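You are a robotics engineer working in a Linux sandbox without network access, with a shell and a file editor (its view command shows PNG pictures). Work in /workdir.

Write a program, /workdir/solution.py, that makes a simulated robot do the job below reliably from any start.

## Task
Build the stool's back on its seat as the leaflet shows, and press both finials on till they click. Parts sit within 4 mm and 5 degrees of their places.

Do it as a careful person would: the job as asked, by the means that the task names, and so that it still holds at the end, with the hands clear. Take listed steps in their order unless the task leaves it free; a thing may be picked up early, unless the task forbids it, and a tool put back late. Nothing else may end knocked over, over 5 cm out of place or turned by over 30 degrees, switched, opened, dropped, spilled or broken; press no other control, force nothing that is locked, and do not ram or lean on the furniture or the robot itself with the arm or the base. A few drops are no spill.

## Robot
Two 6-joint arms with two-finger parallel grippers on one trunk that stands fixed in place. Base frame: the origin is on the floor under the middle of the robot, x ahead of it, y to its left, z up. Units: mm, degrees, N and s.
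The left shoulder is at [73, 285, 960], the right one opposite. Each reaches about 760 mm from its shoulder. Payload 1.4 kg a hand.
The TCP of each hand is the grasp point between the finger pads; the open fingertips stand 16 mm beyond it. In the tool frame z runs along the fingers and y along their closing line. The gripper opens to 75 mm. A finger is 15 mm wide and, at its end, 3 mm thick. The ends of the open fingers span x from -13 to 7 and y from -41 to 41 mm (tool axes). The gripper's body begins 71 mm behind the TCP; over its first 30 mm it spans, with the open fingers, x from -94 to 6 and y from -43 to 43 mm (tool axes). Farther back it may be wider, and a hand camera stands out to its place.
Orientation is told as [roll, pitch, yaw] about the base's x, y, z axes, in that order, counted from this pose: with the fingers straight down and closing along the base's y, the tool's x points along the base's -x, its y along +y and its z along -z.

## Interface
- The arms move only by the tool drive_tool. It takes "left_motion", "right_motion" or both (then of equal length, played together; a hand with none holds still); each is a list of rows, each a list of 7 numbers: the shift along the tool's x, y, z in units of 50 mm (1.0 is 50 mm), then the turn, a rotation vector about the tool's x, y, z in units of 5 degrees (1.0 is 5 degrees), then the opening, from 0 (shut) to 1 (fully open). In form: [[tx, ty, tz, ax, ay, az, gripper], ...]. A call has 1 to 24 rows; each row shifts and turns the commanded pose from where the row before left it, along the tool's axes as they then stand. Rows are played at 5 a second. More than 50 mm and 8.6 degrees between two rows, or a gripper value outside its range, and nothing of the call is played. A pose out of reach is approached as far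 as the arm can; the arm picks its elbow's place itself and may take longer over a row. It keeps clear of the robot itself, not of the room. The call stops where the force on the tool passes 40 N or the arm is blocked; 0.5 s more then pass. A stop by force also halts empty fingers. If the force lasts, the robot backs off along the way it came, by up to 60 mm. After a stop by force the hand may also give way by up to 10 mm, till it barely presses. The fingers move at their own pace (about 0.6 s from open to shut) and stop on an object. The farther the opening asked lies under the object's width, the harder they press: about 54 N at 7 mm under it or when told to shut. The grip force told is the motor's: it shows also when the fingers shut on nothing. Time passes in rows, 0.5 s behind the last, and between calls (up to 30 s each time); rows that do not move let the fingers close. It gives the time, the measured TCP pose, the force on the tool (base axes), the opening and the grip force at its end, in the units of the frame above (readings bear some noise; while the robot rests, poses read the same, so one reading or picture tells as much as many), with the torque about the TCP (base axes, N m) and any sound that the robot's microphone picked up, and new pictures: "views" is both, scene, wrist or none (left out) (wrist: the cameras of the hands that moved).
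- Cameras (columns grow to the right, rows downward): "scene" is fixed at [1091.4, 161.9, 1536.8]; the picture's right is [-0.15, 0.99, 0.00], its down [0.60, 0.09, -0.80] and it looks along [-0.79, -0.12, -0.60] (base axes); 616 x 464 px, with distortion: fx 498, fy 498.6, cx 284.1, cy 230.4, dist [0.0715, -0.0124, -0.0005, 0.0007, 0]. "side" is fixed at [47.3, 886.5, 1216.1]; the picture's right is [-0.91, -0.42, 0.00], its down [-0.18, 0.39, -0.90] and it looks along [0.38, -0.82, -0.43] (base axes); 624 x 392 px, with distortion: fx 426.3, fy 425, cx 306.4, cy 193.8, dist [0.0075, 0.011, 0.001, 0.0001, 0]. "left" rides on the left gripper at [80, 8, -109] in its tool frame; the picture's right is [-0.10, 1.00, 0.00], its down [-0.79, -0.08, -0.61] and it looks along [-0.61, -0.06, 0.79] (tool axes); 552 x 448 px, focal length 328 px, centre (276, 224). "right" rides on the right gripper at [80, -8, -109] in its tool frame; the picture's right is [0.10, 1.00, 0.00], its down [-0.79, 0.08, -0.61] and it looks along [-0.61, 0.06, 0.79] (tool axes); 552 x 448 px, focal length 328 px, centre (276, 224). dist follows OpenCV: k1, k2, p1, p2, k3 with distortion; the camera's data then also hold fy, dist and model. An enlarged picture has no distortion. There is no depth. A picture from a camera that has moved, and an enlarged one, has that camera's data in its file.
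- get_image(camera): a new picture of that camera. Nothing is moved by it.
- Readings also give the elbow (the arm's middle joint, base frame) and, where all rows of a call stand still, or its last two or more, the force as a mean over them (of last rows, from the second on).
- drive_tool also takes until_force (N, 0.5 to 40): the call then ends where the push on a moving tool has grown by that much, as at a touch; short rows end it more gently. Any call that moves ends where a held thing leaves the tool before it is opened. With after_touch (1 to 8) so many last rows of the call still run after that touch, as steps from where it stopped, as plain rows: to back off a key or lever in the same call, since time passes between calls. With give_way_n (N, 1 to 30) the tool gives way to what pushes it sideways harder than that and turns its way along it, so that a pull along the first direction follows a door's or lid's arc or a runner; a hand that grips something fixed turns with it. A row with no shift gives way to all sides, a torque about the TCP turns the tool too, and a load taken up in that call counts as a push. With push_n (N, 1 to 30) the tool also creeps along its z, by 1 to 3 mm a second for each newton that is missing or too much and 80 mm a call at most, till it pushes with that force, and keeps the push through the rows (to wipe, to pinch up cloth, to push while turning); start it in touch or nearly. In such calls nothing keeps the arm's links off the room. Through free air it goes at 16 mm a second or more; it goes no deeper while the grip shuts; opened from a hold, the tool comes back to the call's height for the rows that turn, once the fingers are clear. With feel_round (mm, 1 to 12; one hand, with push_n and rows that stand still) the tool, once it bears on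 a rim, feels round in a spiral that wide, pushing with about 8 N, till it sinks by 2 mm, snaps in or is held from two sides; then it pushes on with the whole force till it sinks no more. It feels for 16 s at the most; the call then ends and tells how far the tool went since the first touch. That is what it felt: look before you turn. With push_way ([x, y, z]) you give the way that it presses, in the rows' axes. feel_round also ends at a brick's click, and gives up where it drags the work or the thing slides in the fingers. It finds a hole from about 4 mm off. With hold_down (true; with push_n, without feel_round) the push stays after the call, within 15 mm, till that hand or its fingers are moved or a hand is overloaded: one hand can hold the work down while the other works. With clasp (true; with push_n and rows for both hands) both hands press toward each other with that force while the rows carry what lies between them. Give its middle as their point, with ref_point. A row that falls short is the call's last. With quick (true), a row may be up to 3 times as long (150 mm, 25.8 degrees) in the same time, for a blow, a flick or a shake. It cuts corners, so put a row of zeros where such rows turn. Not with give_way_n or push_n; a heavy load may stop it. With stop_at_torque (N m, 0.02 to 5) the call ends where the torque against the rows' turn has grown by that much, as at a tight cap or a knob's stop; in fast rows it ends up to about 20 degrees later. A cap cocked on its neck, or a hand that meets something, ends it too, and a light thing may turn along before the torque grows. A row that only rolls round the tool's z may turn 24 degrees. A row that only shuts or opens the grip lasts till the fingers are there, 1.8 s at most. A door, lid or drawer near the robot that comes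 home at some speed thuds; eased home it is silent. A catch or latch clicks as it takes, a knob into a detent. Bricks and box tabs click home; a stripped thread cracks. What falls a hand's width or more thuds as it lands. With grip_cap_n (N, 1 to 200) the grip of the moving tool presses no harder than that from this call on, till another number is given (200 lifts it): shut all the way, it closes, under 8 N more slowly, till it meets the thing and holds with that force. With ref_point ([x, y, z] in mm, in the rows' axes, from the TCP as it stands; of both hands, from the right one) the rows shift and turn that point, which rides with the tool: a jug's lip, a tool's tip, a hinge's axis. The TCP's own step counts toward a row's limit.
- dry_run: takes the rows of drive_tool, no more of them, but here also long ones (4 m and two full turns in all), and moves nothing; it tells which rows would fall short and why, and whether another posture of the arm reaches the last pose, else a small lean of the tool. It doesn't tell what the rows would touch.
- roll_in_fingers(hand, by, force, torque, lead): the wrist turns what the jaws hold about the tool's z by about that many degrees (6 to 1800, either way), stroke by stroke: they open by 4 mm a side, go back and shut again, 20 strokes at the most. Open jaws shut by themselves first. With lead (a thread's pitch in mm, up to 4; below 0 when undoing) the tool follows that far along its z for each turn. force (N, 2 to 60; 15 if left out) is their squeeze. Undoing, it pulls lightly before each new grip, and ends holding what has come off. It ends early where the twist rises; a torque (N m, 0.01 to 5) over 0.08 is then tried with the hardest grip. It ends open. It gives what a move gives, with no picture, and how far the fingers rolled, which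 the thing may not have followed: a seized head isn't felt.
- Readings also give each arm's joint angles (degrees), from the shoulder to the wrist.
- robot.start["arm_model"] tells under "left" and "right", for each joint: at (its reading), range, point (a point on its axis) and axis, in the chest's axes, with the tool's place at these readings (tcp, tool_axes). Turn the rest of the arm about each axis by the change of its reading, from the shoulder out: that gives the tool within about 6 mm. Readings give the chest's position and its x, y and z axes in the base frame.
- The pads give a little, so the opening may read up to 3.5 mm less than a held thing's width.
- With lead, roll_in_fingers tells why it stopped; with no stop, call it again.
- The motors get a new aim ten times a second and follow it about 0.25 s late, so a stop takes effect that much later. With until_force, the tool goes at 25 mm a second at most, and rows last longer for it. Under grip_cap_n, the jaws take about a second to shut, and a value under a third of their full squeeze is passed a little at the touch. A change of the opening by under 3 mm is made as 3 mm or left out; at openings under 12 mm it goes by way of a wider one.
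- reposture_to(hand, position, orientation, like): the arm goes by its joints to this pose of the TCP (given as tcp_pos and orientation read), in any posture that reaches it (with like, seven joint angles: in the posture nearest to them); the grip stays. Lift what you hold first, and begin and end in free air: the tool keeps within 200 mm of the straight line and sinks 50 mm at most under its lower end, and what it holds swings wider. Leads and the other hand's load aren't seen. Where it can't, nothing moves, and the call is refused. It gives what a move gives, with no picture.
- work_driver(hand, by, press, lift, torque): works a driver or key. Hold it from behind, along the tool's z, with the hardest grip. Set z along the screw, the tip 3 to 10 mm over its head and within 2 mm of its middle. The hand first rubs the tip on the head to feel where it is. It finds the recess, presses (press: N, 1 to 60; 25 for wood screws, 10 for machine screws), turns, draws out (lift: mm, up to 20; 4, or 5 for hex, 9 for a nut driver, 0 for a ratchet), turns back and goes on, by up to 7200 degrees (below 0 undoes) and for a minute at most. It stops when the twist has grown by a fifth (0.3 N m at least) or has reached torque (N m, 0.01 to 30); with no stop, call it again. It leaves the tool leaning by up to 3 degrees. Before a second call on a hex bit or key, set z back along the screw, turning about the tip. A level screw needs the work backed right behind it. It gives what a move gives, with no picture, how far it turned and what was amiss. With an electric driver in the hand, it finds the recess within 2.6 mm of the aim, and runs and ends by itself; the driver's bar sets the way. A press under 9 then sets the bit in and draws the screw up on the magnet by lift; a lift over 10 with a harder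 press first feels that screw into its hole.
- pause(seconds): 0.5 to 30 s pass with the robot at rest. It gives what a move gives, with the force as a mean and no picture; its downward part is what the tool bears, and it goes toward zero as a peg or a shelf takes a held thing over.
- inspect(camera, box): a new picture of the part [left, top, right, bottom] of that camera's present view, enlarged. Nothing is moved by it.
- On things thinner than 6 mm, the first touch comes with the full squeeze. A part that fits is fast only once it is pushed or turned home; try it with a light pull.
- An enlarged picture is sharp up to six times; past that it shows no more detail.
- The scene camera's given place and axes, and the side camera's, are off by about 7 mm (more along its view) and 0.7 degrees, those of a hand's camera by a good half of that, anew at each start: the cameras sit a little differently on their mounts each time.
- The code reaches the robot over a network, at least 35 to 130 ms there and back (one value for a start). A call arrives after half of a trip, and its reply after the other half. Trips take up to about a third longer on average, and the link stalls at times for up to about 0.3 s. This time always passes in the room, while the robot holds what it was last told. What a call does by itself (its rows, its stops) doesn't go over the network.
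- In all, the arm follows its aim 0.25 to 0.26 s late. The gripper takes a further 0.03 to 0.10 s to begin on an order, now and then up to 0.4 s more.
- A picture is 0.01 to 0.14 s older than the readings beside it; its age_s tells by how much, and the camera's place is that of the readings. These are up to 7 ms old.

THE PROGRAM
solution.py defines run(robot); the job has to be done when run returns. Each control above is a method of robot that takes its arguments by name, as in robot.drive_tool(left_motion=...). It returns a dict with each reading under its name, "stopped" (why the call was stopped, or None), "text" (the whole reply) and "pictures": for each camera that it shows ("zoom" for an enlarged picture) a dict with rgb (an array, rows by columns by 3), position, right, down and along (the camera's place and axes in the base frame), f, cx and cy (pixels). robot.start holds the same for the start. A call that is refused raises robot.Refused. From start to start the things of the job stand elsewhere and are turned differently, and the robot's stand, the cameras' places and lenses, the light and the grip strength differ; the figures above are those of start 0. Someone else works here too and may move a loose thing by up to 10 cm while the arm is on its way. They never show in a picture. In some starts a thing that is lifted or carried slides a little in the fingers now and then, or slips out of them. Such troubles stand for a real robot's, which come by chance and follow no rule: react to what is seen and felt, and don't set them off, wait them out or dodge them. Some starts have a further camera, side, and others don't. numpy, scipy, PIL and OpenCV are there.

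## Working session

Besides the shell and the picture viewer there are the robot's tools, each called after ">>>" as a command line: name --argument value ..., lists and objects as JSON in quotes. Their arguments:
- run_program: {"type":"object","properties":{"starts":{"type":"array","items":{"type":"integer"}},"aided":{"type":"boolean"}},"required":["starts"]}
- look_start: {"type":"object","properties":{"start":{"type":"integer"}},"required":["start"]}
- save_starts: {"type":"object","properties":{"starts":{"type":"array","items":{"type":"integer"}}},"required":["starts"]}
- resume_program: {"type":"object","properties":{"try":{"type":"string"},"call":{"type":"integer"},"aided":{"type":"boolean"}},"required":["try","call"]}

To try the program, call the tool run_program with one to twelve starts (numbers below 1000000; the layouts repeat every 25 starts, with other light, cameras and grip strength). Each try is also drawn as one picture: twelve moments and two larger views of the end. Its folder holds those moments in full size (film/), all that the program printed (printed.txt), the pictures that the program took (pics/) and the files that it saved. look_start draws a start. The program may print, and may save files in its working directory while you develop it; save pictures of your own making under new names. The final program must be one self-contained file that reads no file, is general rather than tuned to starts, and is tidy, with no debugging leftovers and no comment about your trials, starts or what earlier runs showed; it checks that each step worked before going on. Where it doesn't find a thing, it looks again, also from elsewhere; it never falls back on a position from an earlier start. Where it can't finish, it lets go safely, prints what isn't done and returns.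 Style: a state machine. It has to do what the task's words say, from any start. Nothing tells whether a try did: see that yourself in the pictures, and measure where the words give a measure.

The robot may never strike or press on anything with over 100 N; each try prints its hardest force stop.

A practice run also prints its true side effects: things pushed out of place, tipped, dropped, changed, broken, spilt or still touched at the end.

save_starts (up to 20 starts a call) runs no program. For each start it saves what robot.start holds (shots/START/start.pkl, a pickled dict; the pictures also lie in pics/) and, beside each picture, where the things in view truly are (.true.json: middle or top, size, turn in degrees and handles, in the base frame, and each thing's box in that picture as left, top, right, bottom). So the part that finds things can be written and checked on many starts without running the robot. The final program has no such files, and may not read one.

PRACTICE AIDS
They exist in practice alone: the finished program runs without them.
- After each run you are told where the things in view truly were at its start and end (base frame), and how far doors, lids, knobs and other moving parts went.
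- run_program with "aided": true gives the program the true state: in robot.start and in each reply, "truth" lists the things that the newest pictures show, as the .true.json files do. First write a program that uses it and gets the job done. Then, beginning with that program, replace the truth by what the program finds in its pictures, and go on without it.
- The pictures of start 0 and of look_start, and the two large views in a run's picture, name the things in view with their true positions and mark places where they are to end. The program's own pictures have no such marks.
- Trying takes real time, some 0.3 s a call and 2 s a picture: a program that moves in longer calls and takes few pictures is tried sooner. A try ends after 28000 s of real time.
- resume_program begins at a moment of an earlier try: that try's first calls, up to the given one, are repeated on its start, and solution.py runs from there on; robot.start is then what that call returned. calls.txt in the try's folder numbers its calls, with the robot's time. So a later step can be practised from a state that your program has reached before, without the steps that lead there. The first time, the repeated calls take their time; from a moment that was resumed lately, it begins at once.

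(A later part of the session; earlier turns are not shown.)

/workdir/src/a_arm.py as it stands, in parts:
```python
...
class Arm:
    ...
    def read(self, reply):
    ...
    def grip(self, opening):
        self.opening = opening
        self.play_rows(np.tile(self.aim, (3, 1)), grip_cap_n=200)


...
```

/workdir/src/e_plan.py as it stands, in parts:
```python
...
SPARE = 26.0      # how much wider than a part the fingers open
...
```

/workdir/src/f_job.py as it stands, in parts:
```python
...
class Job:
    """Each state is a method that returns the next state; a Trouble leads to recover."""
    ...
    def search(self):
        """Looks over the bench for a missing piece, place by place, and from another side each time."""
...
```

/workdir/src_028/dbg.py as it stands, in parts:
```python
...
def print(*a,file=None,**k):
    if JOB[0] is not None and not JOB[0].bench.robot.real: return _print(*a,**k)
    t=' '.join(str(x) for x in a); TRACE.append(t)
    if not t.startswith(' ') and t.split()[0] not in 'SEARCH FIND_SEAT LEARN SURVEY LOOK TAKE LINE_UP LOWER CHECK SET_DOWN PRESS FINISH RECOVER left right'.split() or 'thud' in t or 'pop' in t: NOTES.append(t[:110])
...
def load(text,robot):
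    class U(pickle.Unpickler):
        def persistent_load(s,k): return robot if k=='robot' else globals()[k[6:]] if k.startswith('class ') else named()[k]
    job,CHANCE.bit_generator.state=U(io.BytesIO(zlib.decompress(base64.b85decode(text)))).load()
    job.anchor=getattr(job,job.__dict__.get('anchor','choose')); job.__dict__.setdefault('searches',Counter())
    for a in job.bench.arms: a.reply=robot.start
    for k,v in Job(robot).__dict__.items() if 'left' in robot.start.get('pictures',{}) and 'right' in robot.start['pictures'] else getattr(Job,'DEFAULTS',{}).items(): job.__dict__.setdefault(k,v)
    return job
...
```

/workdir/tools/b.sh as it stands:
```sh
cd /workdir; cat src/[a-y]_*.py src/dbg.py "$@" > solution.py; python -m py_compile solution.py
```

View /workdir/runs/029_start210/film.png

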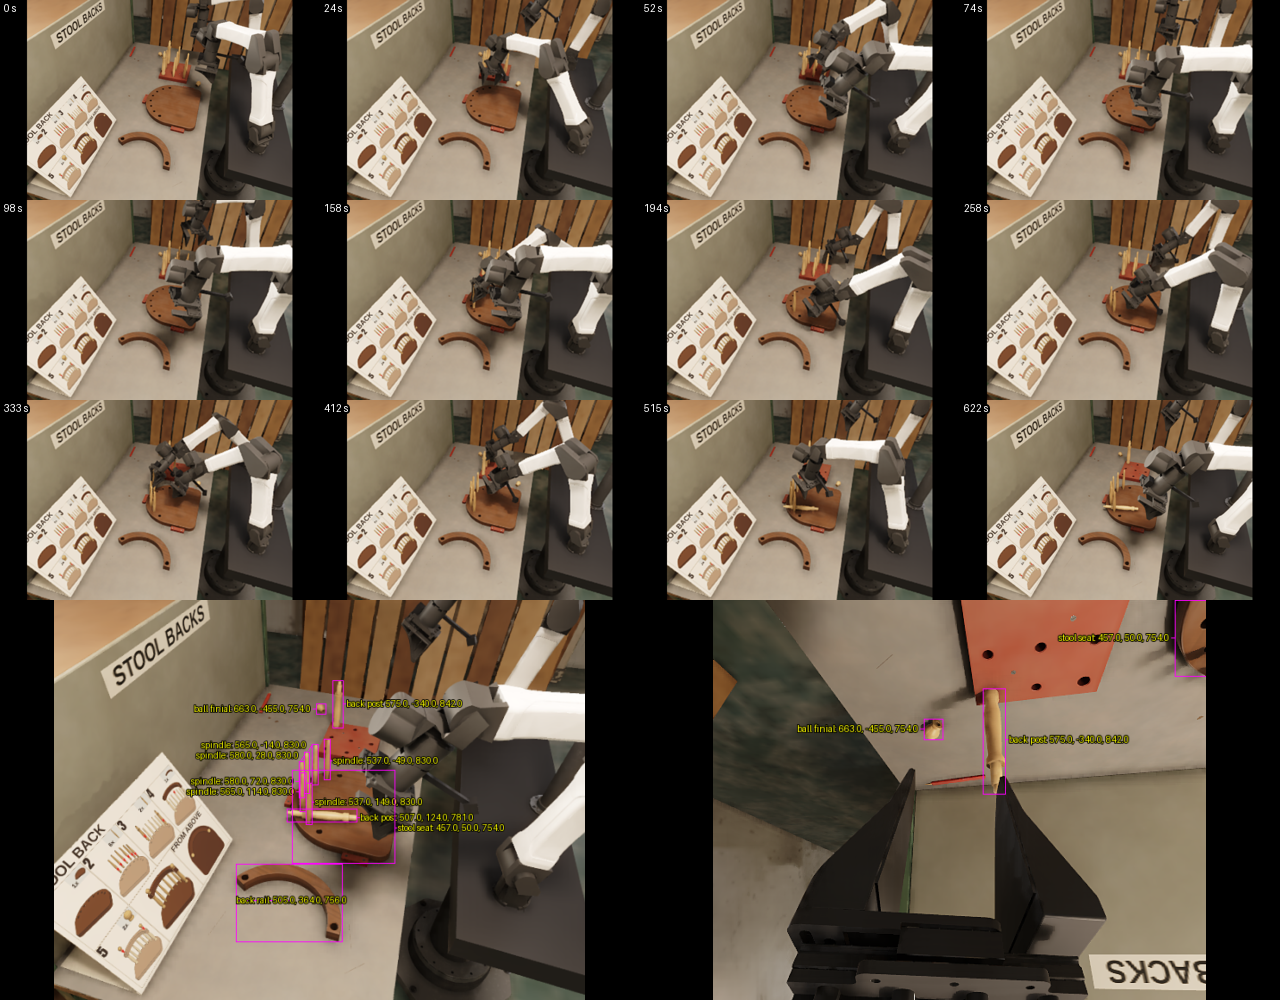

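```bash
cd /workdir && cat > tools/sd.py <<'EOF'
import sys,glob,re
for d in sorted(sum([glob.glob(f'/workdir/runs/{p}_start*') for p in sys.argv[1:]],[])):
    try: L=open(d+'/trace.txt').read().split('\n')
    except: continue
    for i,l in enumerate(L):
        if l.startswith('TAKE') and 'finial no' in l and 'array' in l:
            m=re.search(r'(\w+) finial no.*tilt (-?\d+) head.*array\(\[(.*)\]\), (\d+)\)',l); rel=nxt=''
            for k in L[i+1:]:
                if k.startswith('TAKE') : break
                if 'release' in k and not rel: rel=re.sub(r' yaw \S+','',k.split('off')[1])
                if rel and 'fit finial' in k: nxt+=' %s/%s'%(re.search(r'lean (\d+)',k)[1],k.split()[-1])
            if m[4]=='0': print(d[14:],l.split()[1],m[1][0],'tilt',m[2],'to',re.sub(r'[ .]','',m[3]),rel,nxt,'<<<' if not nxt.startswith(' 0/0.') or '0.00' in nxt else '')
EOF
python tools/sd.py 027 029 | cut -c1-150
```

```text
027_start125 #357 r tilt 48 to -112,-105,22  [-6.4  5.7  2.1] lean 2.9@-47 F [-1.  -2.4  6.5] w 28.7  0/0.95 0/0.85 
027_start125 #414 r tilt 34 to -112,-105,22  [-1.1  4.1  1.9] lean 3.7@-69 F [-1.1 -1.8  5.8] w 29.0  0/0.95 0/0.89 
027_start126 #375 r tilt 48 to -112,-105,22  [-2.4 -0.6  0.4] lean 0.5@-23 F [-1.5 -1.7  3. ] w 28.7  0/0.91 0/0.89 
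027_start126 #444 l tilt 23 to -112,105,22  [-0.  -0.5 -2.6] lean 0.2@6 F [-2.6 -0.8  3.8] w 29.0  0/0.90 0/0.88 
027_start127 #344 l tilt 48 to -112,105,22  [-3.4  1.2  0.1] lean 0.9@-22 F [-2.9  1.   3.3] w 28.9  0/0.89 0/0.87 
027_start127 #394 r tilt -18 to -112,-105,22  [0.5 1.8 2.3] lean 2.0@-102 F [-0.2 -0.5  4.7] w 28.9  0/0.89 0/0.86 
027_start128 #309 r tilt -23 to -112,-35,22   <<<
027_start128 #325 r tilt 39 to -112,-105,22  [-2.4  0.3  0.1] lean 0.1@-108 F [-2.3 -1.2  3.9] w 28.8  0/0.90 0/0.92 
027_start128 #381 r tilt -18 to -112,35,22  [ 4.5 10.4  2.5] lean 3.5@-138 F [-1.2 -2.9  5. ] w 28.8  0/0.86 0/0.85 
027_start129 #323 r tilt 41 to -112,-105,22  [-0.5 -1.2  0.3] lean 0.4@-6 F [-0.9 -1.2  3.9] w 28.8  0/0.92 0/0.89 
027_start129 #377 r tilt -24 to -112,-105,22  [4.9 5.6 1.7] lean 2.2@-128 F [-1.  -1.2  4.3] w 28.6  0/0.93 0/0.84 
027_start130 #354 l tilt 48 to -112,105,22  [-3.1  1.9  3.1] lean 1.6@-42 F [-1.   2.8  4.5] w 29.1  0/0.89 0/0.88 
027_start130 #407 l tilt 43 to -112,105,22  [-8.3 -6.1  2. ] lean 2.8@35 F [0.2 2.1 5.7] w 29.1  0/0.89 0/0.87 
027_start14 #70 r tilt 42 to -112,-105,22  [ 0.5 -1.5 -0.6] lean 0.4@81 F [-0.8 -1.3  3.7] w 28.6  <<<
027_start14 #403 l tilt 41 to -112,35,22  [-0.9  0.2 -2.6] lean 0.6@15 F [-0.2  1.9  2. ] w 28.6  0/0.91 0/0.86 
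027_start15 #331 r tilt -18 to -112,-105,22  [-2.   6.4  0.5] lean 4.7@-96 F [-2.1  1.3  5.8] w 28.9  93/0.21 93/0.28 151/0.91 151/0.77 <<<
027_start15 #385 r tilt 48 to -112,-105,22  [ 1.1 -6.6  1.1] lean 1.8@98 F [-2.1 -0.5  4.2] w 28.9  0/0.85 0/0.88 
027_start15 #446 r tilt 39 to -112,-105,22  [ 0.7 -0.6 -4.4] lean 0.3@93 F [-0.1 -2.1  2.6] w 28.5  0/0.89 0/0.84 
027_start16 #361 l tilt 48 to -112,105,22  [-1.5 -1.6 -2.5] lean 0.6@12 F [-1.   0.6  3.3] w 28.8  0/0.88 0/0.83 
027_start16 #462 l tilt 44 to -112,105,22   <<<
027_start16 #509 l tilt 48 to -112,105,22  [-2.3  3.8 -3.9] lean 0.8@-38 F [-1.5  3.9  1.8] w 28.5  0/0.89 0/0.86 
027_start21 #329 r tilt 44 to -112,-105,22  [-0.3 -2.4  4.5] lean 1.5@91 F [-1.6 -2.   4.3] w 29.0  0/0.85 0/0.86 
027_start21 #422 r tilt -23 to -112,-105,22  [-0.4  3.   0.2] lean 0.9@-107 F [-1.8 -2.   6.6] w 28.8  0/0.85 0/0.85 
027_start8 #354 r tilt 48 to -112,-105,22  [ 1.2 -0.3 -0.1] lean 0.1@81 F [-1.4 -0.8  3.2] w 28.9  0/0.88 0/0.87 
027_start8 #473 r tilt -29 to -112,35,22  [12.7 13.   5.4] lean 3.1@-142 F [-3.4 -3.2  5.1] w 28.9  0/0.79 0/0.84 
027_start9 #325 r tilt 44 to -112,-105,22  [-1.2  0.7  1.2] lean 3.0@-60 F [-1.4 -1.1  5. ] w 28.9  0/0.91 0/0.82 
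027_start9 #395 r tilt 44 to -112,-105,22  [-0.5  1.1  1.1] lean 2.6@-64 F [-2.1 -1.7  4.6] w 28.9  0/0.94 0/0.82 
029_start200 #359 r tilt 48 to -112,-105,22  [-4.2 -0.1 -2.3] lean 0.5@-3 F [-2.1 -0.8  3.8] w 28.9  0/0.93 0/0.91 
029_start200 #412 r tilt 34 to -112,-105,22  [-4.8  4.7  3.8] lean 3.9@-64 F [-0.3 -1.5  5.1] w 28.9  0/0.94 0/0.94 
029_start201 #389 r tilt 44 to -112,-105,22  [-1.5  0.7  3.6] lean 1.7@94 F [-1.5 -1.3  4. ] w 28.9  0/0.87 0/0.85 
029_start201 #440 l tilt 34 to -112,105,22  [ 0.9  1.  -1.4] lean 0.5@-57 F [-3.9  1.1  3.1] w 28.9  0/0.88 0/0.90 
029_start202 #327 r tilt -19 to -112,-105,22  [2.1 9.3 2.8] lean 5.4@-121 F [-1.  -1.1  5.9] w 28.8  0/0.90 0/0.86 
029_start202 #417 l tilt 44 to -112,105,22  [-3.2  1.1 -4.3] lean 0.8@-43 F [-2.2  0.3  2. ] w 28.6  0/0.93 0/0.89 
029_start203 #309 r tilt -23 to -112,-35,22  [3.5 2.7 1.6] lean 3.1@-120 F [-0.7  0.2  4.5] w 29.1  79/0.36 79/0.50 <<<
029_start203 #357 r tilt 44 to -112,-105,22  [-3.1  1.4  0.6] lean 0.7@-157 F [-0.3  0.6  3.9] w 28.8  0/0.86 0/0.90 
029_start203 #418 r tilt -18 to -112,35,22  [2.7 9.4 4.1] lean 4.6@-124 F [-0.1 -0.9  4.2] w 28.8  0/0.89 0/0.85 
029_start204 #331 l tilt 48 to -112,105,22  [-1.8  2.7 -4.8] lean 0.4@-76 F [-0.9  0.4  1.2] w 28.1  0/0.92 0/0.87 
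029_start204 #382 r tilt -24 to -112,-105,22  [6.6 1.9 2.1] lean 2.0@-116 F [-1.6 -1.   4.4] w 28.6  0/0.91 0/0.87 
029_start205 #346 l tilt 48 to -112,105,22  [-0.4  0.5  1.1] lean 2.1@-44 F [-1.9  2.7  3.7] w 28.5  0/0.89 0/0.91 
029_start205 #421 l tilt 34 to -112,105,22  [-3.5 -7.8  4.7] lean 3.6@52 F [-0.6  0.9  5.2] w 28.8  0/0.90 0/0.87 
029_start206 #356 l tilt 38 to -112,105,22  [-4.6  2.4  1. ] lean 2.1@0 F [-2.7  0.6  4.9] w 28.5  0/0.92 0/0.88 
029_start206 #413 r tilt 43 to -112,-105,22  [-1.9 -4.3  3.3] lean 1.9@-49 F [-1.5  0.2  4.3] w 28.5  0/0.95 0/0.82 
029_start207 #353 r tilt 48 to -112,-105,22  [-4.3  9.6  2.6] lean 4.3@-59 F [-3.6 -2.9  5.7] w 28.9  0/0.86 0/0.85 
029_start207 #425 r tilt -14 to -112,-35,22  [-1.  12.6  1.7] lean 3.3@-121 F [-1.3 -2.   5.1] w 28.9  79/0.68 79/0.71 <<<
029_start207 #448 l tilt 39 to -112,105,22  [-1.8  3.9  3.2] lean 2.0@-73 F [-1.1  1.1  5.1] w 28.9  0/0.00 0/0.00 0/0.00 0/0.00 0/0.00 0/0.00 79/0.29
029_start208 #388 r tilt 48 to -112,-105,22  [-1.9  2.2  1.3] lean 1.1@66 F [-0.8  0.4  3.6] w 28.8  0/0.85 0/0.95 
029_start208 #463 r tilt -24 to -112,35,22  [18.4  8.8  4.4] lean 3.9@-159 F [-3.2 -2.8  5.2] w 28.8  0/0.83 0/0.87 
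029_start209 #353 r tilt 44 to -112,35,22  [ 1.5 -0.3  5.2] lean 0.6@-51 F [-1.3 -1.4  2.3] w 28.5  0/0.88 0/0.86 
029_start209 #413 r tilt 44 to -112,-105,22  [-0.2  2.6  0.9] lean 1.9@-52 F [-1.6 -1.4  3.9] w 28.8  0/0.85 0/0.84 
029_start211 #327 r tilt 45 to -112,-105,22  [0.4 0.8 5.8] lean 1.1@66 F [-1.7 -5.6  2.5] w 28.5  0/0.88 0/0.85 
029_start211 #411 l tilt 43 to -112,105,22  [-3.6  3.4  1.2] lean 1.3@-51 F [-1.1  0.5  3.6] w 29.0  0/0.88 0/0.89 
```

```bash
cd /workdir && python - <<'EOF'
import pickle
L=pickle.load(open('runs/029_start210/log.pkl','rb'))
for i in range(211,218):
    e=L[i]; r=e['reply']; print(i,e['name'],len(e['kw'].get('left_motion',[])),r['clock'],r['left_tcp_pos'],r['left_width'],r['left_force'],r.get('left_finger_force'),r['stopped'])
EOF
grep -l "left the tool\|slipped" runs/*/printed.txt runs/*/trace.txt 2>/dev/null | cut -d/ -f2 | uniq | tr '\n' ' '
```

```text
211 drive_tool 9 451.2 [562.3, -194.8, 828.6] 50.0 [-7.9, 8.3, 1.7] 0.1 None
212 drive_tool 14 454.6 [572.6, -199.5, 823.6] 50.0 [-7.5, 8.7, 2.0] 0.0 None
213 drive_tool 14 457.9 [573.1, -198.7, 822.8] 50.0 [-7.5, 8.7, 2.2] 0.1 None
214 drive_tool 3 459.5 [573.5, -199.5, 822.9] 23.3 [-7.7, 8.9, 2.4] 60.3 None
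215 drive_tool 13 462.7 [570.1, -196.1, 846.4] 23.3 [-0.8, -0.1, -2.9] 60.0 None
216 drive_tool 21 468.4 [478.9, 164.4, 925.5] 0.0 [0.2, -0.1, -0.8] 43.8 stopped in row 19 (left hand): the held thing left the tool; the commanded pose is now the measured one
217 pause 0 469.9 [478.9, 164.4, 925.5] 0.0 [0.1, 0.3, -0.4] 44.0 None
020_start0 020_start5 024_start114 026_start22 027_start21 029_start210 024_start112 024_start114 026_start22 027_start21 029_start210 
```

```bash
cd /workdir && cat > tools/sd2.py <<'EOF'
import sys,glob,re,pickle,numpy as np
np.set_printoptions(precision=1,suppress=True)
for d in sorted(sum([glob.glob(f'/workdir/runs/{p}_start*') for p in sys.argv[1:]],[])):
    L=open(d+'/trace.txt').read().split('\n'); log=pickle.load(open(d+'/log.pkl','rb'))
    for i,l in enumerate(L):
        if l.startswith('TAKE'): t=l
        if l.startswith('SET_DOWN') and 'finial' in t and t.endswith(' 0)'):
            n=int(l.split()[1][1:]); side=t.split()[3]
            k=next((k for k in range(n+1,n+12) if log[k]['kw'].get('grip_cap_n')==6),None)
            if k is None: continue
            s=''; p0=np.array(log[k-1]['reply'][side+'_tcp_pos']); 
            for j in range(k,k+4):
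                r=log[j]['reply']; p=np.array(r[side+'_tcp_pos']); s+=' | %s F%.0f'%(p-p0,r[side+'_force'][2]) +(' OPEN' if r[side+'_width']>40 else ''); p0=p
                if r[side+'_width']>40: break
            print(d[14:],n,side[0],re.search(r'tilt (-?\d+)',t)[1],s)
EOF
python tools/sd2.py 029 027| cut -c1-170
```

```text
027_start125 366 r 48  | [ -3.4  -0.7 -31.3] F6 | [-1.3  2.1 -0.1] F6 | [-0.9  2.1  0.2] F7 | [-1.7 -1.3 -4.4] F2 OPEN
027_start125 423 r 34  | [ -2.6   2.4 -27.6] F4 | [-0.2  1.4 -0.2] F6 | [-0.3  1.6  0.2] F6 | [-0.9 -0.4 -3.2] F3 OPEN
027_start126 384 r 48  | [  1.1  -0.9 -28.7] F3 | [ 1.3  1.4 -2.3] F2 OPEN
027_start126 454 l 23  | [  0.3  -0.7 -30.3] F4 | [-0.3  0.3  0.4] F4 OPEN
027_start127 353 l 48  | [  1.1   0.7 -30.4] F4 | [-0.2 -0.4  0.3] F0 OPEN
027_start127 401 r -18  | [  1.4   2.7 -28.8] F5 | [0.9 0.7 0.2] F5 | [0.8 1.1 0.1] F4 | [-0.3  0.4  0.7] F0 OPEN
027_start128 333 r 39  | [ -0.3   1.4 -29.3] F3 | [ 1.3  0.7 -3.2] F2 OPEN
027_start128 390 r -18  | [  1.6   2.4 -27.3] F4 | [ 1.3  3.  -0.1] F5 | [1.5 3.  0. ] F5 | [-1.1  0.  -1.8] F3 OPEN
027_start129 332 r 41  | [  0.3   0.1 -25.5] F3 | [ 1.9  1.4 -1.8] F2 OPEN
027_start129 386 r -24  | [  2.9   2.7 -29. ] F5 | [1.5 1.6 0.1] F4 | [ 1.7  1.7 -0.1] F5 | [-0.6 -1.  -2.8] F2 OPEN
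027_start130 362 l 48  | [ -2.    2.5 -28. ] F4 | [-0.1  0.3  0. ] F4 | [-0.1  0.1 -0.1] F4 | [ 0.2 -0.6 -2.3] F2 OPEN
027_start130 416 l 43  | [ -5.5  -1.  -27.5] F5 | [-0.8 -1.9 -0.1] F5 | [-0.6 -1.7 -0.1] F6 | [ 2.6 -0.9 -4.1] F3 OPEN
027_start14 79 r 42  | [  1.    0.5 -23.2] F3 | [ 1.4  1.8 -2.8] F2 OPEN
027_start14 414 l 41  | [  2.   -1.6 -27. ] F2 | [ 0.8 -1.3 -0.6] F1 OPEN
027_start15 340 r -18  | [ -2.1   6.2 -25.1] F6 | [ 1.3  2.1 -0.2] F7 | [ 0.5  2.1 -0.3] F6 | [-3.1 -1.7 -4.8] F1 OPEN
027_start15 394 r 48  | [ -4.1  -1.7 -29.1] F4 | [ 0.8 -0.8  0. ] F4 | [ 0.4 -0.7  0. ] F6 | [ 0.5  0.7 -4. ] F2 OPEN
027_start15 454 r 39  | [  1.    2.7 -34.6] F4 | [ 0.   0.1 -0.1] F1 OPEN
027_start16 370 l 48  | [  0.4  -1.1 -28. ] F4 | [ 2.4 -0.2 -1.5] F2 OPEN
027_start16 518 l 48  | [ -1.4   1.9 -34.7] F2 | [ 0.5 -0.6 -0.4] F2 OPEN
027_start21 336 r 44  | [ -0.2  -3.  -26.1] F6 | [ 0.2 -0.1  0.3] F4 | [0. 0. 0.] F4 | [0.  0.5 0.5] F1 OPEN
027_start21 431 r -23  | [  0.2   2.3 -30.3] F7 | [ 0.4 -0.1  0.5] F-0 OPEN
027_start8 363 r 48  | [  1.8   2.  -30.7] F3 | [ 1.   0.5 -2.6] F1 OPEN
027_start8 482 r -29  | [  7.9   7.7 -22. ] F5 | [3.4 3.6 0.2] F4 | [2.8 3.2 0.1] F5 | [0.2 0.1 0.7] F1 OPEN
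027_start9 332 r 44  | [ -0.9   1.7 -26.1] F6 | [ 1.2  0.4 -0.4] F6 | [-0.1  1.   0.2] F4 | [0.  0.6 1. ] F2 OPEN
027_start9 404 r 44  | [ -3.6   2.6 -25.3] F4 | [ 0.7  1.  -0.2] F5 | [0.4 0.9 0.1] F4 | [-0.1  0.5  0.4] F-0 OPEN
029_start200 368 r 48  | [ -1.8  -0.6 -33. ] F4 | [ 1.   0.4 -1.1] F2 OPEN
029_start200 420 r 34  | [ -4.8   1.5 -26.3] F6 | [-0.8  2.4  0.4] F6 | [-0.5  1.2  0.2] F5 | [-0.6 -0.5 -2.2] F2 OPEN
029_start201 397 r 44  | [  0.4  -0.9 -26.1] F5 | [-0.3  0.5  0.2] F4 | [-0.1  0.2  0.1] F3 | [ 0.4  1.1 -3. ] F2 OPEN
029_start201 449 l 34  | [  1.9  -4.2 -35.1] F5 | [ 1.5 -0.4 -1.5] F1 OPEN
029_start202 336 r -19  | [  1.    4.1 -25.2] F7 | [ 1.9  3.1 -0.1] F5 | [1.  3.5 0.2] F6 | [-0.1  0.6  0.7] F1 OPEN
029_start202 424 l 44  | [ -3.2  -0.9 -33. ] F2 | [-0.3 -0.1 -0.4] F2 OPEN
029_start203 317 r -23  | [  2.7   7.1 -24.2] F5 | [ 1.   1.  -0.2] F5 | [ 1.9  1.4 -0.5] F4 | [-1.9 -1.2 -3.9] F3 OPEN
029_start203 366 r 44  | [  1.5   1.9 -29.9] F5 | [-0.3  0.5  0. ] F3 | [ 0.  -0.2 -0.1] F4 | [ 1.2  2.5 -2.6] F2 OPEN
029_start203 426 r -18  | [  3.3   4.5 -24.4] F4 | [1.  2.9 0.2] F4 | [2.1 2.7 0.2] F3 | [-0.6 -0.4 -0.8] F2 OPEN
029_start204 338 l 48  | [  1.5  -1.  -34.1] F1 | [ 0.7  0.3 -0.6] F2 OPEN
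029_start204 389 r -24  | [  2.7   3.9 -27.5] F4 | [ 2.3  0.4 -0.2] F3 | [1.  0.3 0. ] F4 | [-1.7  0.6 -3.1] F3 OPEN
029_start205 354 l 48  | [ -0.3   1.  -30. ] F3 | [ 0.2  0.5 -0.3] F4 | [-0.3  0.1  0.2] F4 | [ 0.8 -0.6 -1.2] F2 OPEN
029_start205 428 l 34  | [ -2.6  -2.1 -26.9] F5 | [-0.9 -2.4  0.2] F5 | [-0.3 -1.9  0.2] F5 | [ 1.6 -0.1 -2.5] F2 OPEN
029_start206 365 l 38  | [ -3.   -1.1 -27.6] F6 | [-0.2  0.1  0. ] F4 | [-0.1 -0.5  0. ] F5 | [0.1 0.  0.5] F0 OPEN
029_start206 421 r 43  | [ -2.5   3.8 -22.3] F6 | [ 0.7 -1.3  0.3] F4 | [ 0.2 -0.2 -0.1] F5 | [ 0.6  0.  -4.1] F2 OPEN
029_start207 362 r 48  | [ -4.4   1.1 -29.4] F6 | [-0.4  3.3 -0.3] F6 | [-1.   3.3  0.2] F6 | [ 0.5 -1.6 -4.4] F4 OPEN
029_start207 433 r -14  | [  2.2   6.  -24.7] F4 | [-0.1  4.4  0.2] F5 | [ 1.1  3.7 -0.4] F4 | [-0.5 -1.4 -2.8] F3 OPEN
029_start207 456 l 39  | [ -2.4   3.5 -28.4] F6 | [0.1 1.2 0. ] F5 | [-0.1  0.4  0. ] F5 | [ 0.  -0.1 -2.9] F4 OPEN
029_start208 396 r 48  | [  0.6  -0.5 -26.7] F6 | [0.  0.  0.1] F4 | [ 0.   0.9 -0.2] F4 | [ 2.2  1.8 -1.6] F2 OPEN
029_start208 472 r -24  | [  5.9   6.3 -24.8] F6 | [ 4.8  2.7 -0.1] F5 | [ 4.7  2.8 -0.2] F6 | [ 0.3 -0.3  0.8] F0 OPEN
029_start209 360 r 44  | [ -1.2   0.7 -28.1] F4 | [0.8 0.  0.1] F3 | [ 0.5 -0.1  0.2] F3 | [ 0.4  0.7 -1.9] F2 OPEN
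029_start209 421 r 44  | [ -2.7   2.7 -26. ] F3 | [0.1 0.2 0. ] F4 | [-0.3  1.7  0.1] F4 | [ 0.3 -0.1  0.5] F1 OPEN
029_start211 335 r 45  | [  3.4   0.2 -26.2] F5 | [-0.4 -0.1  0.5] F2 | [0. 0. 0.] F3 | [ 0.1 -0.3 -0.6] F2 OPEN
029_start211 420 l 43  | [ -2.    1.7 -31.8] F5 | [-0.2 -0.2  0. ] F4 | [0.  0.2 0.1] F4 | [ 1.1 -0.7 -2. ] F2 OPEN
```

```bash
cd /workdir && python - <<'EOF'
import pickle
L=pickle.load(open('runs/029_start207/log.pkl','rb'))
for i in range(449,470):
    e=L[i]; r=e['reply']; 
    if 'left_tcp_pos' in r: print(i,e['name'],[ (k[0],len(v)) for k,v in e['kw'].items() if 'motion' in k],r['clock'],r['left_tcp_pos'],r['left_orientation'],r['left_width'],r['left_force'],r.get('heard'))
    else: print(i,e['name'])
EOF
ls runs/029_start207/pics | awk -F_ '$1>=425 && $1<=470' | grep png | tr '\n' ' '; ls runs/029_start207/film
```

```text
449 drive_tool [('l', 10)] 1014.9 [325.3, 118.6, 824.6] [0.4, -38.0, -113.2] 55.9 [-0.6, -0.6, 2.2] None
450 pause [] 1016.5 [325.8, 117.0, 824.8] [1.1, -38.4, -114.3] 55.9 [0.9, -1.0, 2.6] None
451 get_image
452 drive_tool [('l', 9)] 1019.1 [312.9, 95.0, 792.8] [0.9, -38.6, -113.9] 55.9 [-0.3, 1.0, 2.5] None
453 drive_tool [('l', 14)] 1022.5 [309.7, 88.7, 786.3] [0.7, -39.6, -113.7] 55.9 [-1.2, 3.6, 7.2] None
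454 drive_tool [('l', 14)] 1025.9 [307.4, 87.4, 786.3] [0.6, -39.6, -113.4] 55.9 [0.8, 3.0, 8.0] None
455 drive_tool [('l', 3)] 1027.3 [308.4, 86.0, 786.1] [0.9, -39.6, -113.6] 28.1 [1.5, 3.2, 5.7] None
456 drive_tool [('l', 13)] 1030.5 [307.4, 85.5, 830.6] [1.3, -39.6, -114.1] 28.1 [0.8, 0.7, -3.3] None
457 drive_tool [('l', 18)] 1035.1 [286.5, 196.5, 820.5] [2.7, 38.4, -87.4] 28.1 [0.5, 0.7, 1.3] None
458 pause [] 1036.6 [287.0, 195.6, 819.4] [3.1, 38.0, -87.0] 28.1 [1.9, 0.1, 2.1] None
459 drive_tool [('l', 12)] 1039.6 [284.6, 199.1, 791.0] [2.3, 39.3, -87.4] 28.9 [-2.1, 2.2, 5.7] None
460 drive_tool [('l', 8)] 1041.8 [284.7, 200.3, 791.0] [2.2, 39.8, -87.6] 28.9 [-1.3, 0.6, 4.8] None
461 drive_tool [('l', 8)] 1044.0 [284.6, 200.7, 791.0] [2.3, 40.1, -87.8] 28.9 [-0.9, 0.9, 4.7] None
462 drive_tool [('l', 3)] 1045.4 [284.6, 200.6, 788.1] [2.3, 40.2, -87.9] 55.6 [-1.5, 2.9, 4.1] None
463 drive_tool [('l', 11)] 1048.2 [284.2, 167.5, 822.1] [2.6, 40.3, -88.0] 55.9 [-0.5, 1.4, -2.6] thud, thud, thud
464 drive_tool [('l', 19)] 1052.7 [259.0, 201.5, 904.2] [-2.6, -11.6, 13.9] 74.8 [2.4, -2.9, 1.7] None
465 pause [] 1054.3 [259.1, 201.0, 904.2] [-2.8, -11.5, 14.5] 74.8 [2.6, -2.9, 0.9] None
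466 get_image
467 drive_tool [('l', 11)] 1057.5 [273.0, 231.2, 899.1] [-1.0, -11.1, -45.2] 74.8 [-4.2, 0.0, -1.8] None
468 pause [] 1059.1 [273.2, 231.2, 899.2] [-1.0, -11.1, -45.3] 74.8 [-3.9, -0.1, -1.1] None
469 get_image
426_left.png 429_left.png 440_left.png 441_zoom.png 444_left.png 445_zoom.png 455_left.png 456_zoom.png 458_left.png 459_zoom.png 461_left.png 462_zoom.png 00_0s.png
01_41s.png
02_89s.png
03_156s.png
04_268s.png
05_380s.png
06_587s.png
07_822s.png
08_1016s.png
09_1201s.png
10_1492s.png
11_1701s.png
```

```bash
cd /workdir && ls runs/029_start207/pics/*.png | xargs -n1 basename | tail -60 | tr '\n' ' '; grep -n "get_image\|inspect" runs/029_start207/calls.txt | sed -n '1,3p'; grep -E "^ *(42[0-9]|4[3-6][0-9])\b" runs/029_start207/calls.txt | cut -c1-100 | head -60
```

```text
499_left.png 503_left.png 518_left.png 521_left.png 526_left.png 529_left.png 532_right.png 535_right.png 538_left.png 542_left.png 545_left.png 548_right.png 551_left.png 556_right.png 559_right.png 563_right.png 566_right.png 569_right.png 572_left.png 575_left.png 580_left.png 583_left.png 587_left.png 590_left.png 593_left.png 596_right.png 599_left.png 602_right.png 606_right.png 609_right.png 612_left.png 615_left.png 618_right.png 621_right.png 624_left.png 628_left.png 631_left.png 634_left.png 637_left.png 640_right.png 643_left.png 649_right.png 652_right.png 655_right.png 658_right.png 661_right.png 664_left.png 667_left.png 670_left.png 676_left.png 679_left.png 682_left.png 685_left.png 688_right.png 691_left.png 694_right.png 698_right.png 701_right.png 704_right.png 707_right.png 3:3 3.5 s get_image
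8:8 11.6 s get_image
11:11 15.6 s get_image
420 924.3 s drive_tool
421 925.9 s pause
422 926.0 s get_image
423 928.8 s drive_tool
424 930.4 s pause
425 930.5 s get_image
426 943.4 s drive_tool
427 944.9 s pause
428 945.0 s get_image
429 947.6 s drive_tool
430 951.0 s drive_tool
431 954.4 s drive_tool
432 955.9 s drive_tool
433 959.1 s drive_tool
434 964.6 s drive_tool
435 966.2 s pause
436 969.0 s drive_tool
437 971.1 s drive_tool
438 973.3 s drive_tool
439 974.7 s drive_tool
440 977.5 s drive_tool
441 981.8 s drive_tool
442 983.3 s pause
443 986.0 s drive_tool
444 987.6 s pause
445 987.7 s get_image
446 990.5 s drive_tool
447 992.1 s pause
448 992.2 s get_image
449 1014.9 s drive_tool
450 1016.5 s pause
451 1016.6 s get_image
452 1019.1 s drive_tool
453 1022.5 s drive_tool
454 1025.9 s drive_tool
455 1027.3 s drive_tool
456 1030.5 s drive_tool
457 1035.1 s drive_tool
458 1036.6 s pause
459 1039.6 s drive_tool
460 1041.8 s drive_tool
461 1044.0 s drive_tool
462 1045.4 s drive_tool
463 1048.2 s drive_tool
464 1052.7 s drive_tool
465 1054.3 s pause
466 1054.4 s get_image
467 1057.5 s drive_tool
468 1059.1 s pause
469 1059.1 s get_image
```

```bash
cd /workdir && cat > dev/sdpics.py <<'EOF'

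_lg=Job.let_go
def snap(s,tag):
    a=s.move.arm; r=s.bench.robot.get_image(camera=a.name); cv2.imwrite(f'{tag}_{s.bench.robot.n}.png',np.asarray(r['pictures'][a.name]['rgb'])[...,::-1])
    print('TRUTH',tag,[(t['name'],t.get('middle',t.get('centre'))) for t in r.get('truth',[]) if 'finial' in t['name']])
def let_go(s):
    snap(s,'held'); a=s.move.arm; a.grip(s.piece.part.width+SPARE); snap(s,'open'); _lg(s); snap(s,'back')
Job.let_go=let_go
_ll=Job.last_look
def last_look(s):
    snap(s,'look'); return _ll(s)
Job.last_look=last_look
_sd=Job.set_down
def set_down(s):
    snap(s,'lifted'); return _sd(s)
Job.set_down=set_down
STOP_AT=lambda s,name:name=='choose'
EOF
python tools/res.py 029_start207 448 take dev/sdpics.py; cat tools/res.py
```

```text
[(448, 'take')]
"""res.py RUN call [state] [extra.py]: builds solution.py to resume RUN at that call"""
import sys,pickle,glob,os
D,n=sys.argv[1],int(sys.argv[2]); S=pickle.load(open(glob.glob(f'/workdir/runs/{D}*')[0]+'/states.pkl','rb'))
keys=[k for k in S if k[0]==n and (len(sys.argv)<4 or k[1]==sys.argv[3])]; print(keys); k=keys[0]
open('/workdir/dev/resume.py','w').write(f"RESUME=({k[1]!r},{S[k]!r}); OFFSET={n}\n")
os.system('sh /workdir/tools/b.sh dev/resume.py '+' '.join(sys.argv[4:]))
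```

>>> resume_program --try "runs/029_start207" --call 448 --aided true

```text
start 207: the program ran to its end; ended at 1033 s after 22 calls; force stops 0; side effects: none; picture: runs/030_start207/film.png
truly, at the start (base frame, mm): back post middle [525.0, -290.0, 842.0], turned -90.0 degrees; spindle middle [455.0, -150.0, 827.0], turned -90.0 degrees; spindle middle [385.0, -220.0, 827.0], turned -90.0 degrees; spindle middle [455.0, -220.0, 827.0], turned -90.0 degrees; spindle middle [455.0, -290.0, 827.0], turned -90.0 degrees; spindle middle [525.0, -220.0, 827.0], turned -90.0 degrees; spindle middle [385.0, -150.0, 827.0], turned -90.0 degrees; back post middle [525.0, -150.0, 842.0], turned -90.0 degrees; back rail middle [392.0, 428.0, 756.0], turned 172.0 degrees; ball finial middle [470.0, -417.0, 754.0], turned -144.0 degrees; ball finial middle [620.0, -3.0, 754.0], turned 55.0 degrees; stool seat middle [408.0, 100.0, 754.0], turned -90.0 degrees
truly, at the end (base frame, mm): back post middle [450.0, -22.0, 845.0], turned -65.0 degrees; spindle middle [515.0, 36.0, 830.0], turned -78.0 degrees; spindle middle [530.0, 122.0, 830.0], turned -58.0 degrees; spindle middle [530.0, 78.0, 830.0], turned -53.0 degrees; spindle middle [515.0, 164.0, 830.0], turned -37.0 degrees; spindle middle [487.0, 1.0, 830.0], turned -61.0 degrees; spindle middle [487.0, 199.0, 830.0], turned -51.0 degrees; back post middle [449.0, 222.0, 845.0], turned -85.0 degrees; back rail middle [489.0, 100.0, 914.0], turned -90.0 degrees; ball finial middle [315.0, 241.0, 786.0], turned 3.0 degrees; ball finial middle [450.0, 222.0, 949.0], turned -28.0 degrees; stool seat middle [408.0, 100.0, 754.0], turned -90.0 degrees
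TRUTH look [('ball finial', [308.0, 89.0, 783.0]), ('ball finial', [450.0, 222.0, 949.0])] | TRUTH lifted [('ball finial', [308.0, 85.0, 824.0]), ('ball finial', [450.0, 222.0, 949.0])] | TRUTH held [('ball finial', [292.0, 208.0, 789.0]), ('ball finial', [450.0, 222.0, 949.0])] | TRUTH open [('ball finial', [315.0, 241.0, 786.0]), ('ball finial', [450.0, 222.0, 949.0])] | TRUTH back [('ball finial', [315.0, 241.0, 786.0]), ('ball finial', [450.0, 222.0, 949.0])] | END #470 t=1033 placed 10
```

```bash
cd /workdir && rm -f tmp/a.png; python - <<'EOF'
import cv2,glob,numpy as np
fs=[glob.glob(f'runs/030_start207/{t}_*.png')[0] for t in('look','lifted','held','open')]
ims=[cv2.imread(f) for f in fs]
cv2.imwrite('tmp/a.png',np.vstack([np.hstack(ims[:2]),np.hstack(ims[2:])]))
EOF
cat runs/030_start207/trace.txt | cut -c1-160
```

```text
TAKE #448 t=0 left finial no. 11 at [-92.5 -12.3  15. ] cost 25 tilt 39 head -114 -> (array([-112.,  105.,   22.]), 0)
TRUTH look [('ball finial', [308.0, 89.0, 783.0]), ('ball finial', [450.0, 222.0, 949.0])]
   fit finial #452 l [-104.4  -32.6    9.1] moved [-2.9 -0.7 -1.7] lean 79.0@65 yaw 65.2 q 0.94
   approach left 3 miss [1.8 0.2 1.4] bias [ 0.7 -0.   0.5 -1.1  0.4  0. ]
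TRUTH lifted [('ball finial', [308.0, 85.0, 824.0]), ('ball finial', [450.0, 222.0, 949.0])]
SET_DOWN #459 t=1014 
TRUTH held [('ball finial', [292.0, 208.0, 789.0]), ('ball finial', [450.0, 222.0, 949.0])]
TRUTH open [('ball finial', [315.0, 241.0, 786.0]), ('ball finial', [450.0, 222.0, 949.0])]
   release: off [2.7 3.7 2.6] lean 2.6@-106 yaw -91.8 F [0.6 1.3 5.8] w 55.6
TRUTH back [('ball finial', [315.0, 241.0, 786.0]), ('ball finial', [450.0, 222.0, 949.0])]
END #470 t=1033 placed 10
```

View /workdir/tmp/a.png

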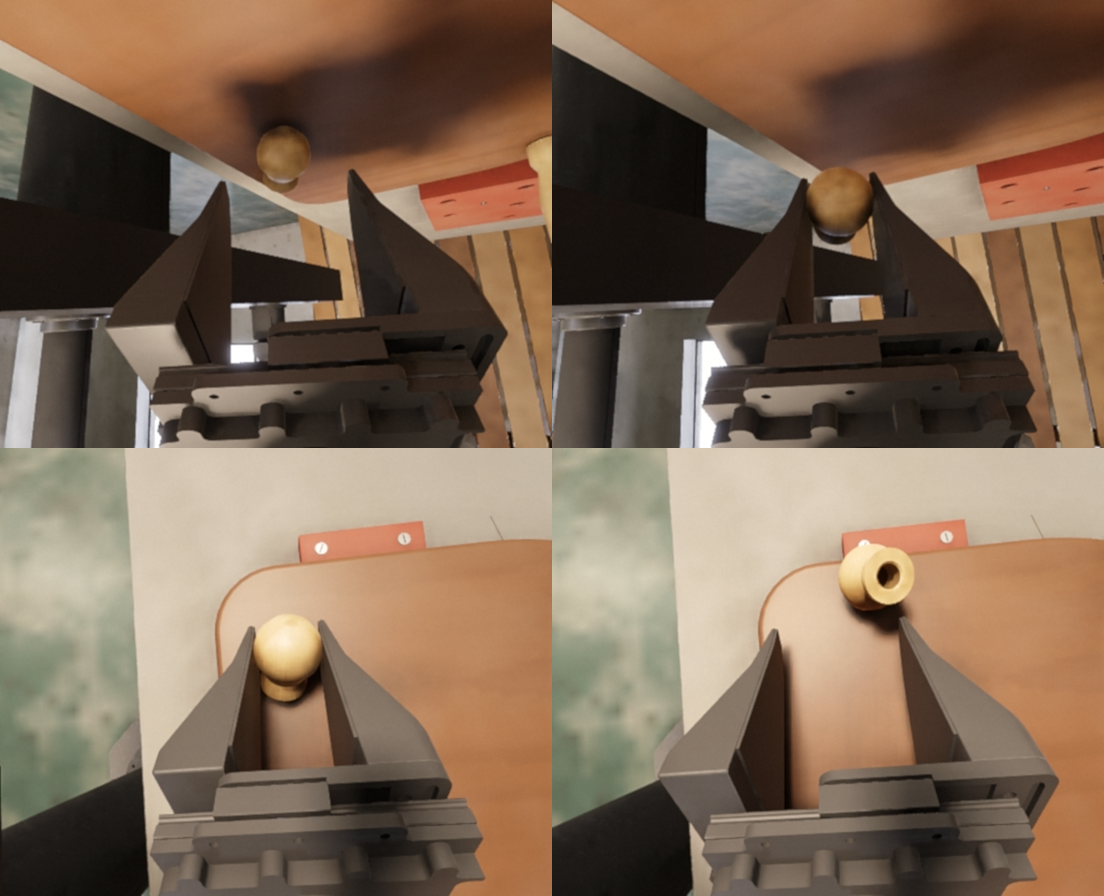

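```bash
cd /workdir && grep -B3 "has not arrived" runs/029_start209/trace.txt | cut -c1-150; grep -c "has not arrived" runs/02[6789]*/trace.txt | grep -v ":0"; python - <<'EOF'
import pickle,numpy as np
np.set_printoptions(precision=1,suppress=True,linewidth=200)
import re
for run in('029_start207','029_start209'):
    T=open(f'runs/{run}/trace.txt').read(); n=int(re.search(r'has not arrived\nRECOVER #(\d+)',T)[1])
    L=pickle.load(open(f'runs/{run}/log.pkl','rb'))
    for i in range(n-5,n+1):
        e=L[i]; r=e['reply']; side='left' if '207' in run else 'right'
        if side+'_tcp_pos' in r: print(i,e['name'],[ (k[0],len(v)) for k,v in e['kw'].items() if 'motion' in k],r['clock'],r[side+'_tcp_pos'],r[side+'_joint angles'],r[side+'_force'],[ (k,v) for k,v in r.items() if 'reach' in k or 'leant' in k])
EOF
```

```text
   lean 0 tcp [-0.6  0.8 -0.9] turn [0.1 0.2 0.1] F [ 2.9 -0.6  2.7] w 28.2
   release: off [-0.8  1.   0.2] lean 0.2@128 yaw -7.3 F [ 2.9 -0.6  2.7] w 28.2
LOOK #403 t=874 
the right arm has not arrived
runs/027_start15/trace.txt:1
runs/028_start139/trace.txt:1
runs/028_start140/trace.txt:1
runs/029_start207/trace.txt:1
runs/029_start209/trace.txt:1
339 drive_tool [('l', 17)] 725.5 [505.2, 28.9, 996.3] [24.7, 46.9, 0.0, 38.1, 73.0, 81.9, 58.6] [-0.6, 0.9, -0.1] []
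340 pause [] 727.1 [505.0, 28.6, 995.2] [24.7, 46.9, 0.0, 38.3, 72.9, 81.9, 59.2] [-7.8, 2.9, -2.9] []
342 drive_tool [('l', 10)] 729.9 [520.6, 63.0, 984.1] [24.9, 57.4, 0.0, 18.3, 81.5, 85.0, 8.1] [-3.1, 1.4, -0.1] []
343 pause [] 731.5 [520.8, 63.2, 984.0] [25.0, 57.4, 0.0, 18.3, 81.5, 85.1, 7.6] [-1.7, 1.6, -1.3] []
344 reposture_to [] 732.3 [517.2, 65.7, 972.0] [24.9, 60.1, 0.0, 15.3, 84.2, 85.0, 7.7] [1.2, -1.2, -1.1] []
401 drive_tool [('l', 14)] 869.9 [385.0, 110.7, 1056.7] [48.7, 27.9, 0.0, 61.2, 46.4, 80.1, -2.0] [-2.0, -2.5, -1.6] []
402 drive_tool [('l', 3)] 871.3 [385.0, 110.7, 1056.8] [48.7, 27.9, 0.0, 61.2, 46.4, 80.1, -2.0] [-1.9, -3.1, -1.5] []
403 drive_tool [('l', 11)] 874.0 [385.0, 110.9, 1056.8] [48.7, 27.9, 0.0, 61.1, 46.4, 80.1, -2.0] [-2.7, -2.7, -1.5] []
404 drive_tool [('r', 18)] 878.3 [577.3, -364.9, 880.0] [-8.7, 69.1, 0.0, 18.6, 81.1, 94.0, 36.3] [-3.0, 0.7, 1.3] []
405 pause [] 879.9 [576.9, -364.9, 879.9] [-8.7, 69.1, 0.0, 18.6, 81.3, 94.1, 36.8] [-4.4, 1.2, -0.5] []
406 reposture_to [] 880.7 [573.5, -363.5, 873.0] [-8.7, 68.9, 0.0, 20.6, 80.7, 94.0, 36.8] [-2.9, 0.5, -1.1] []
```

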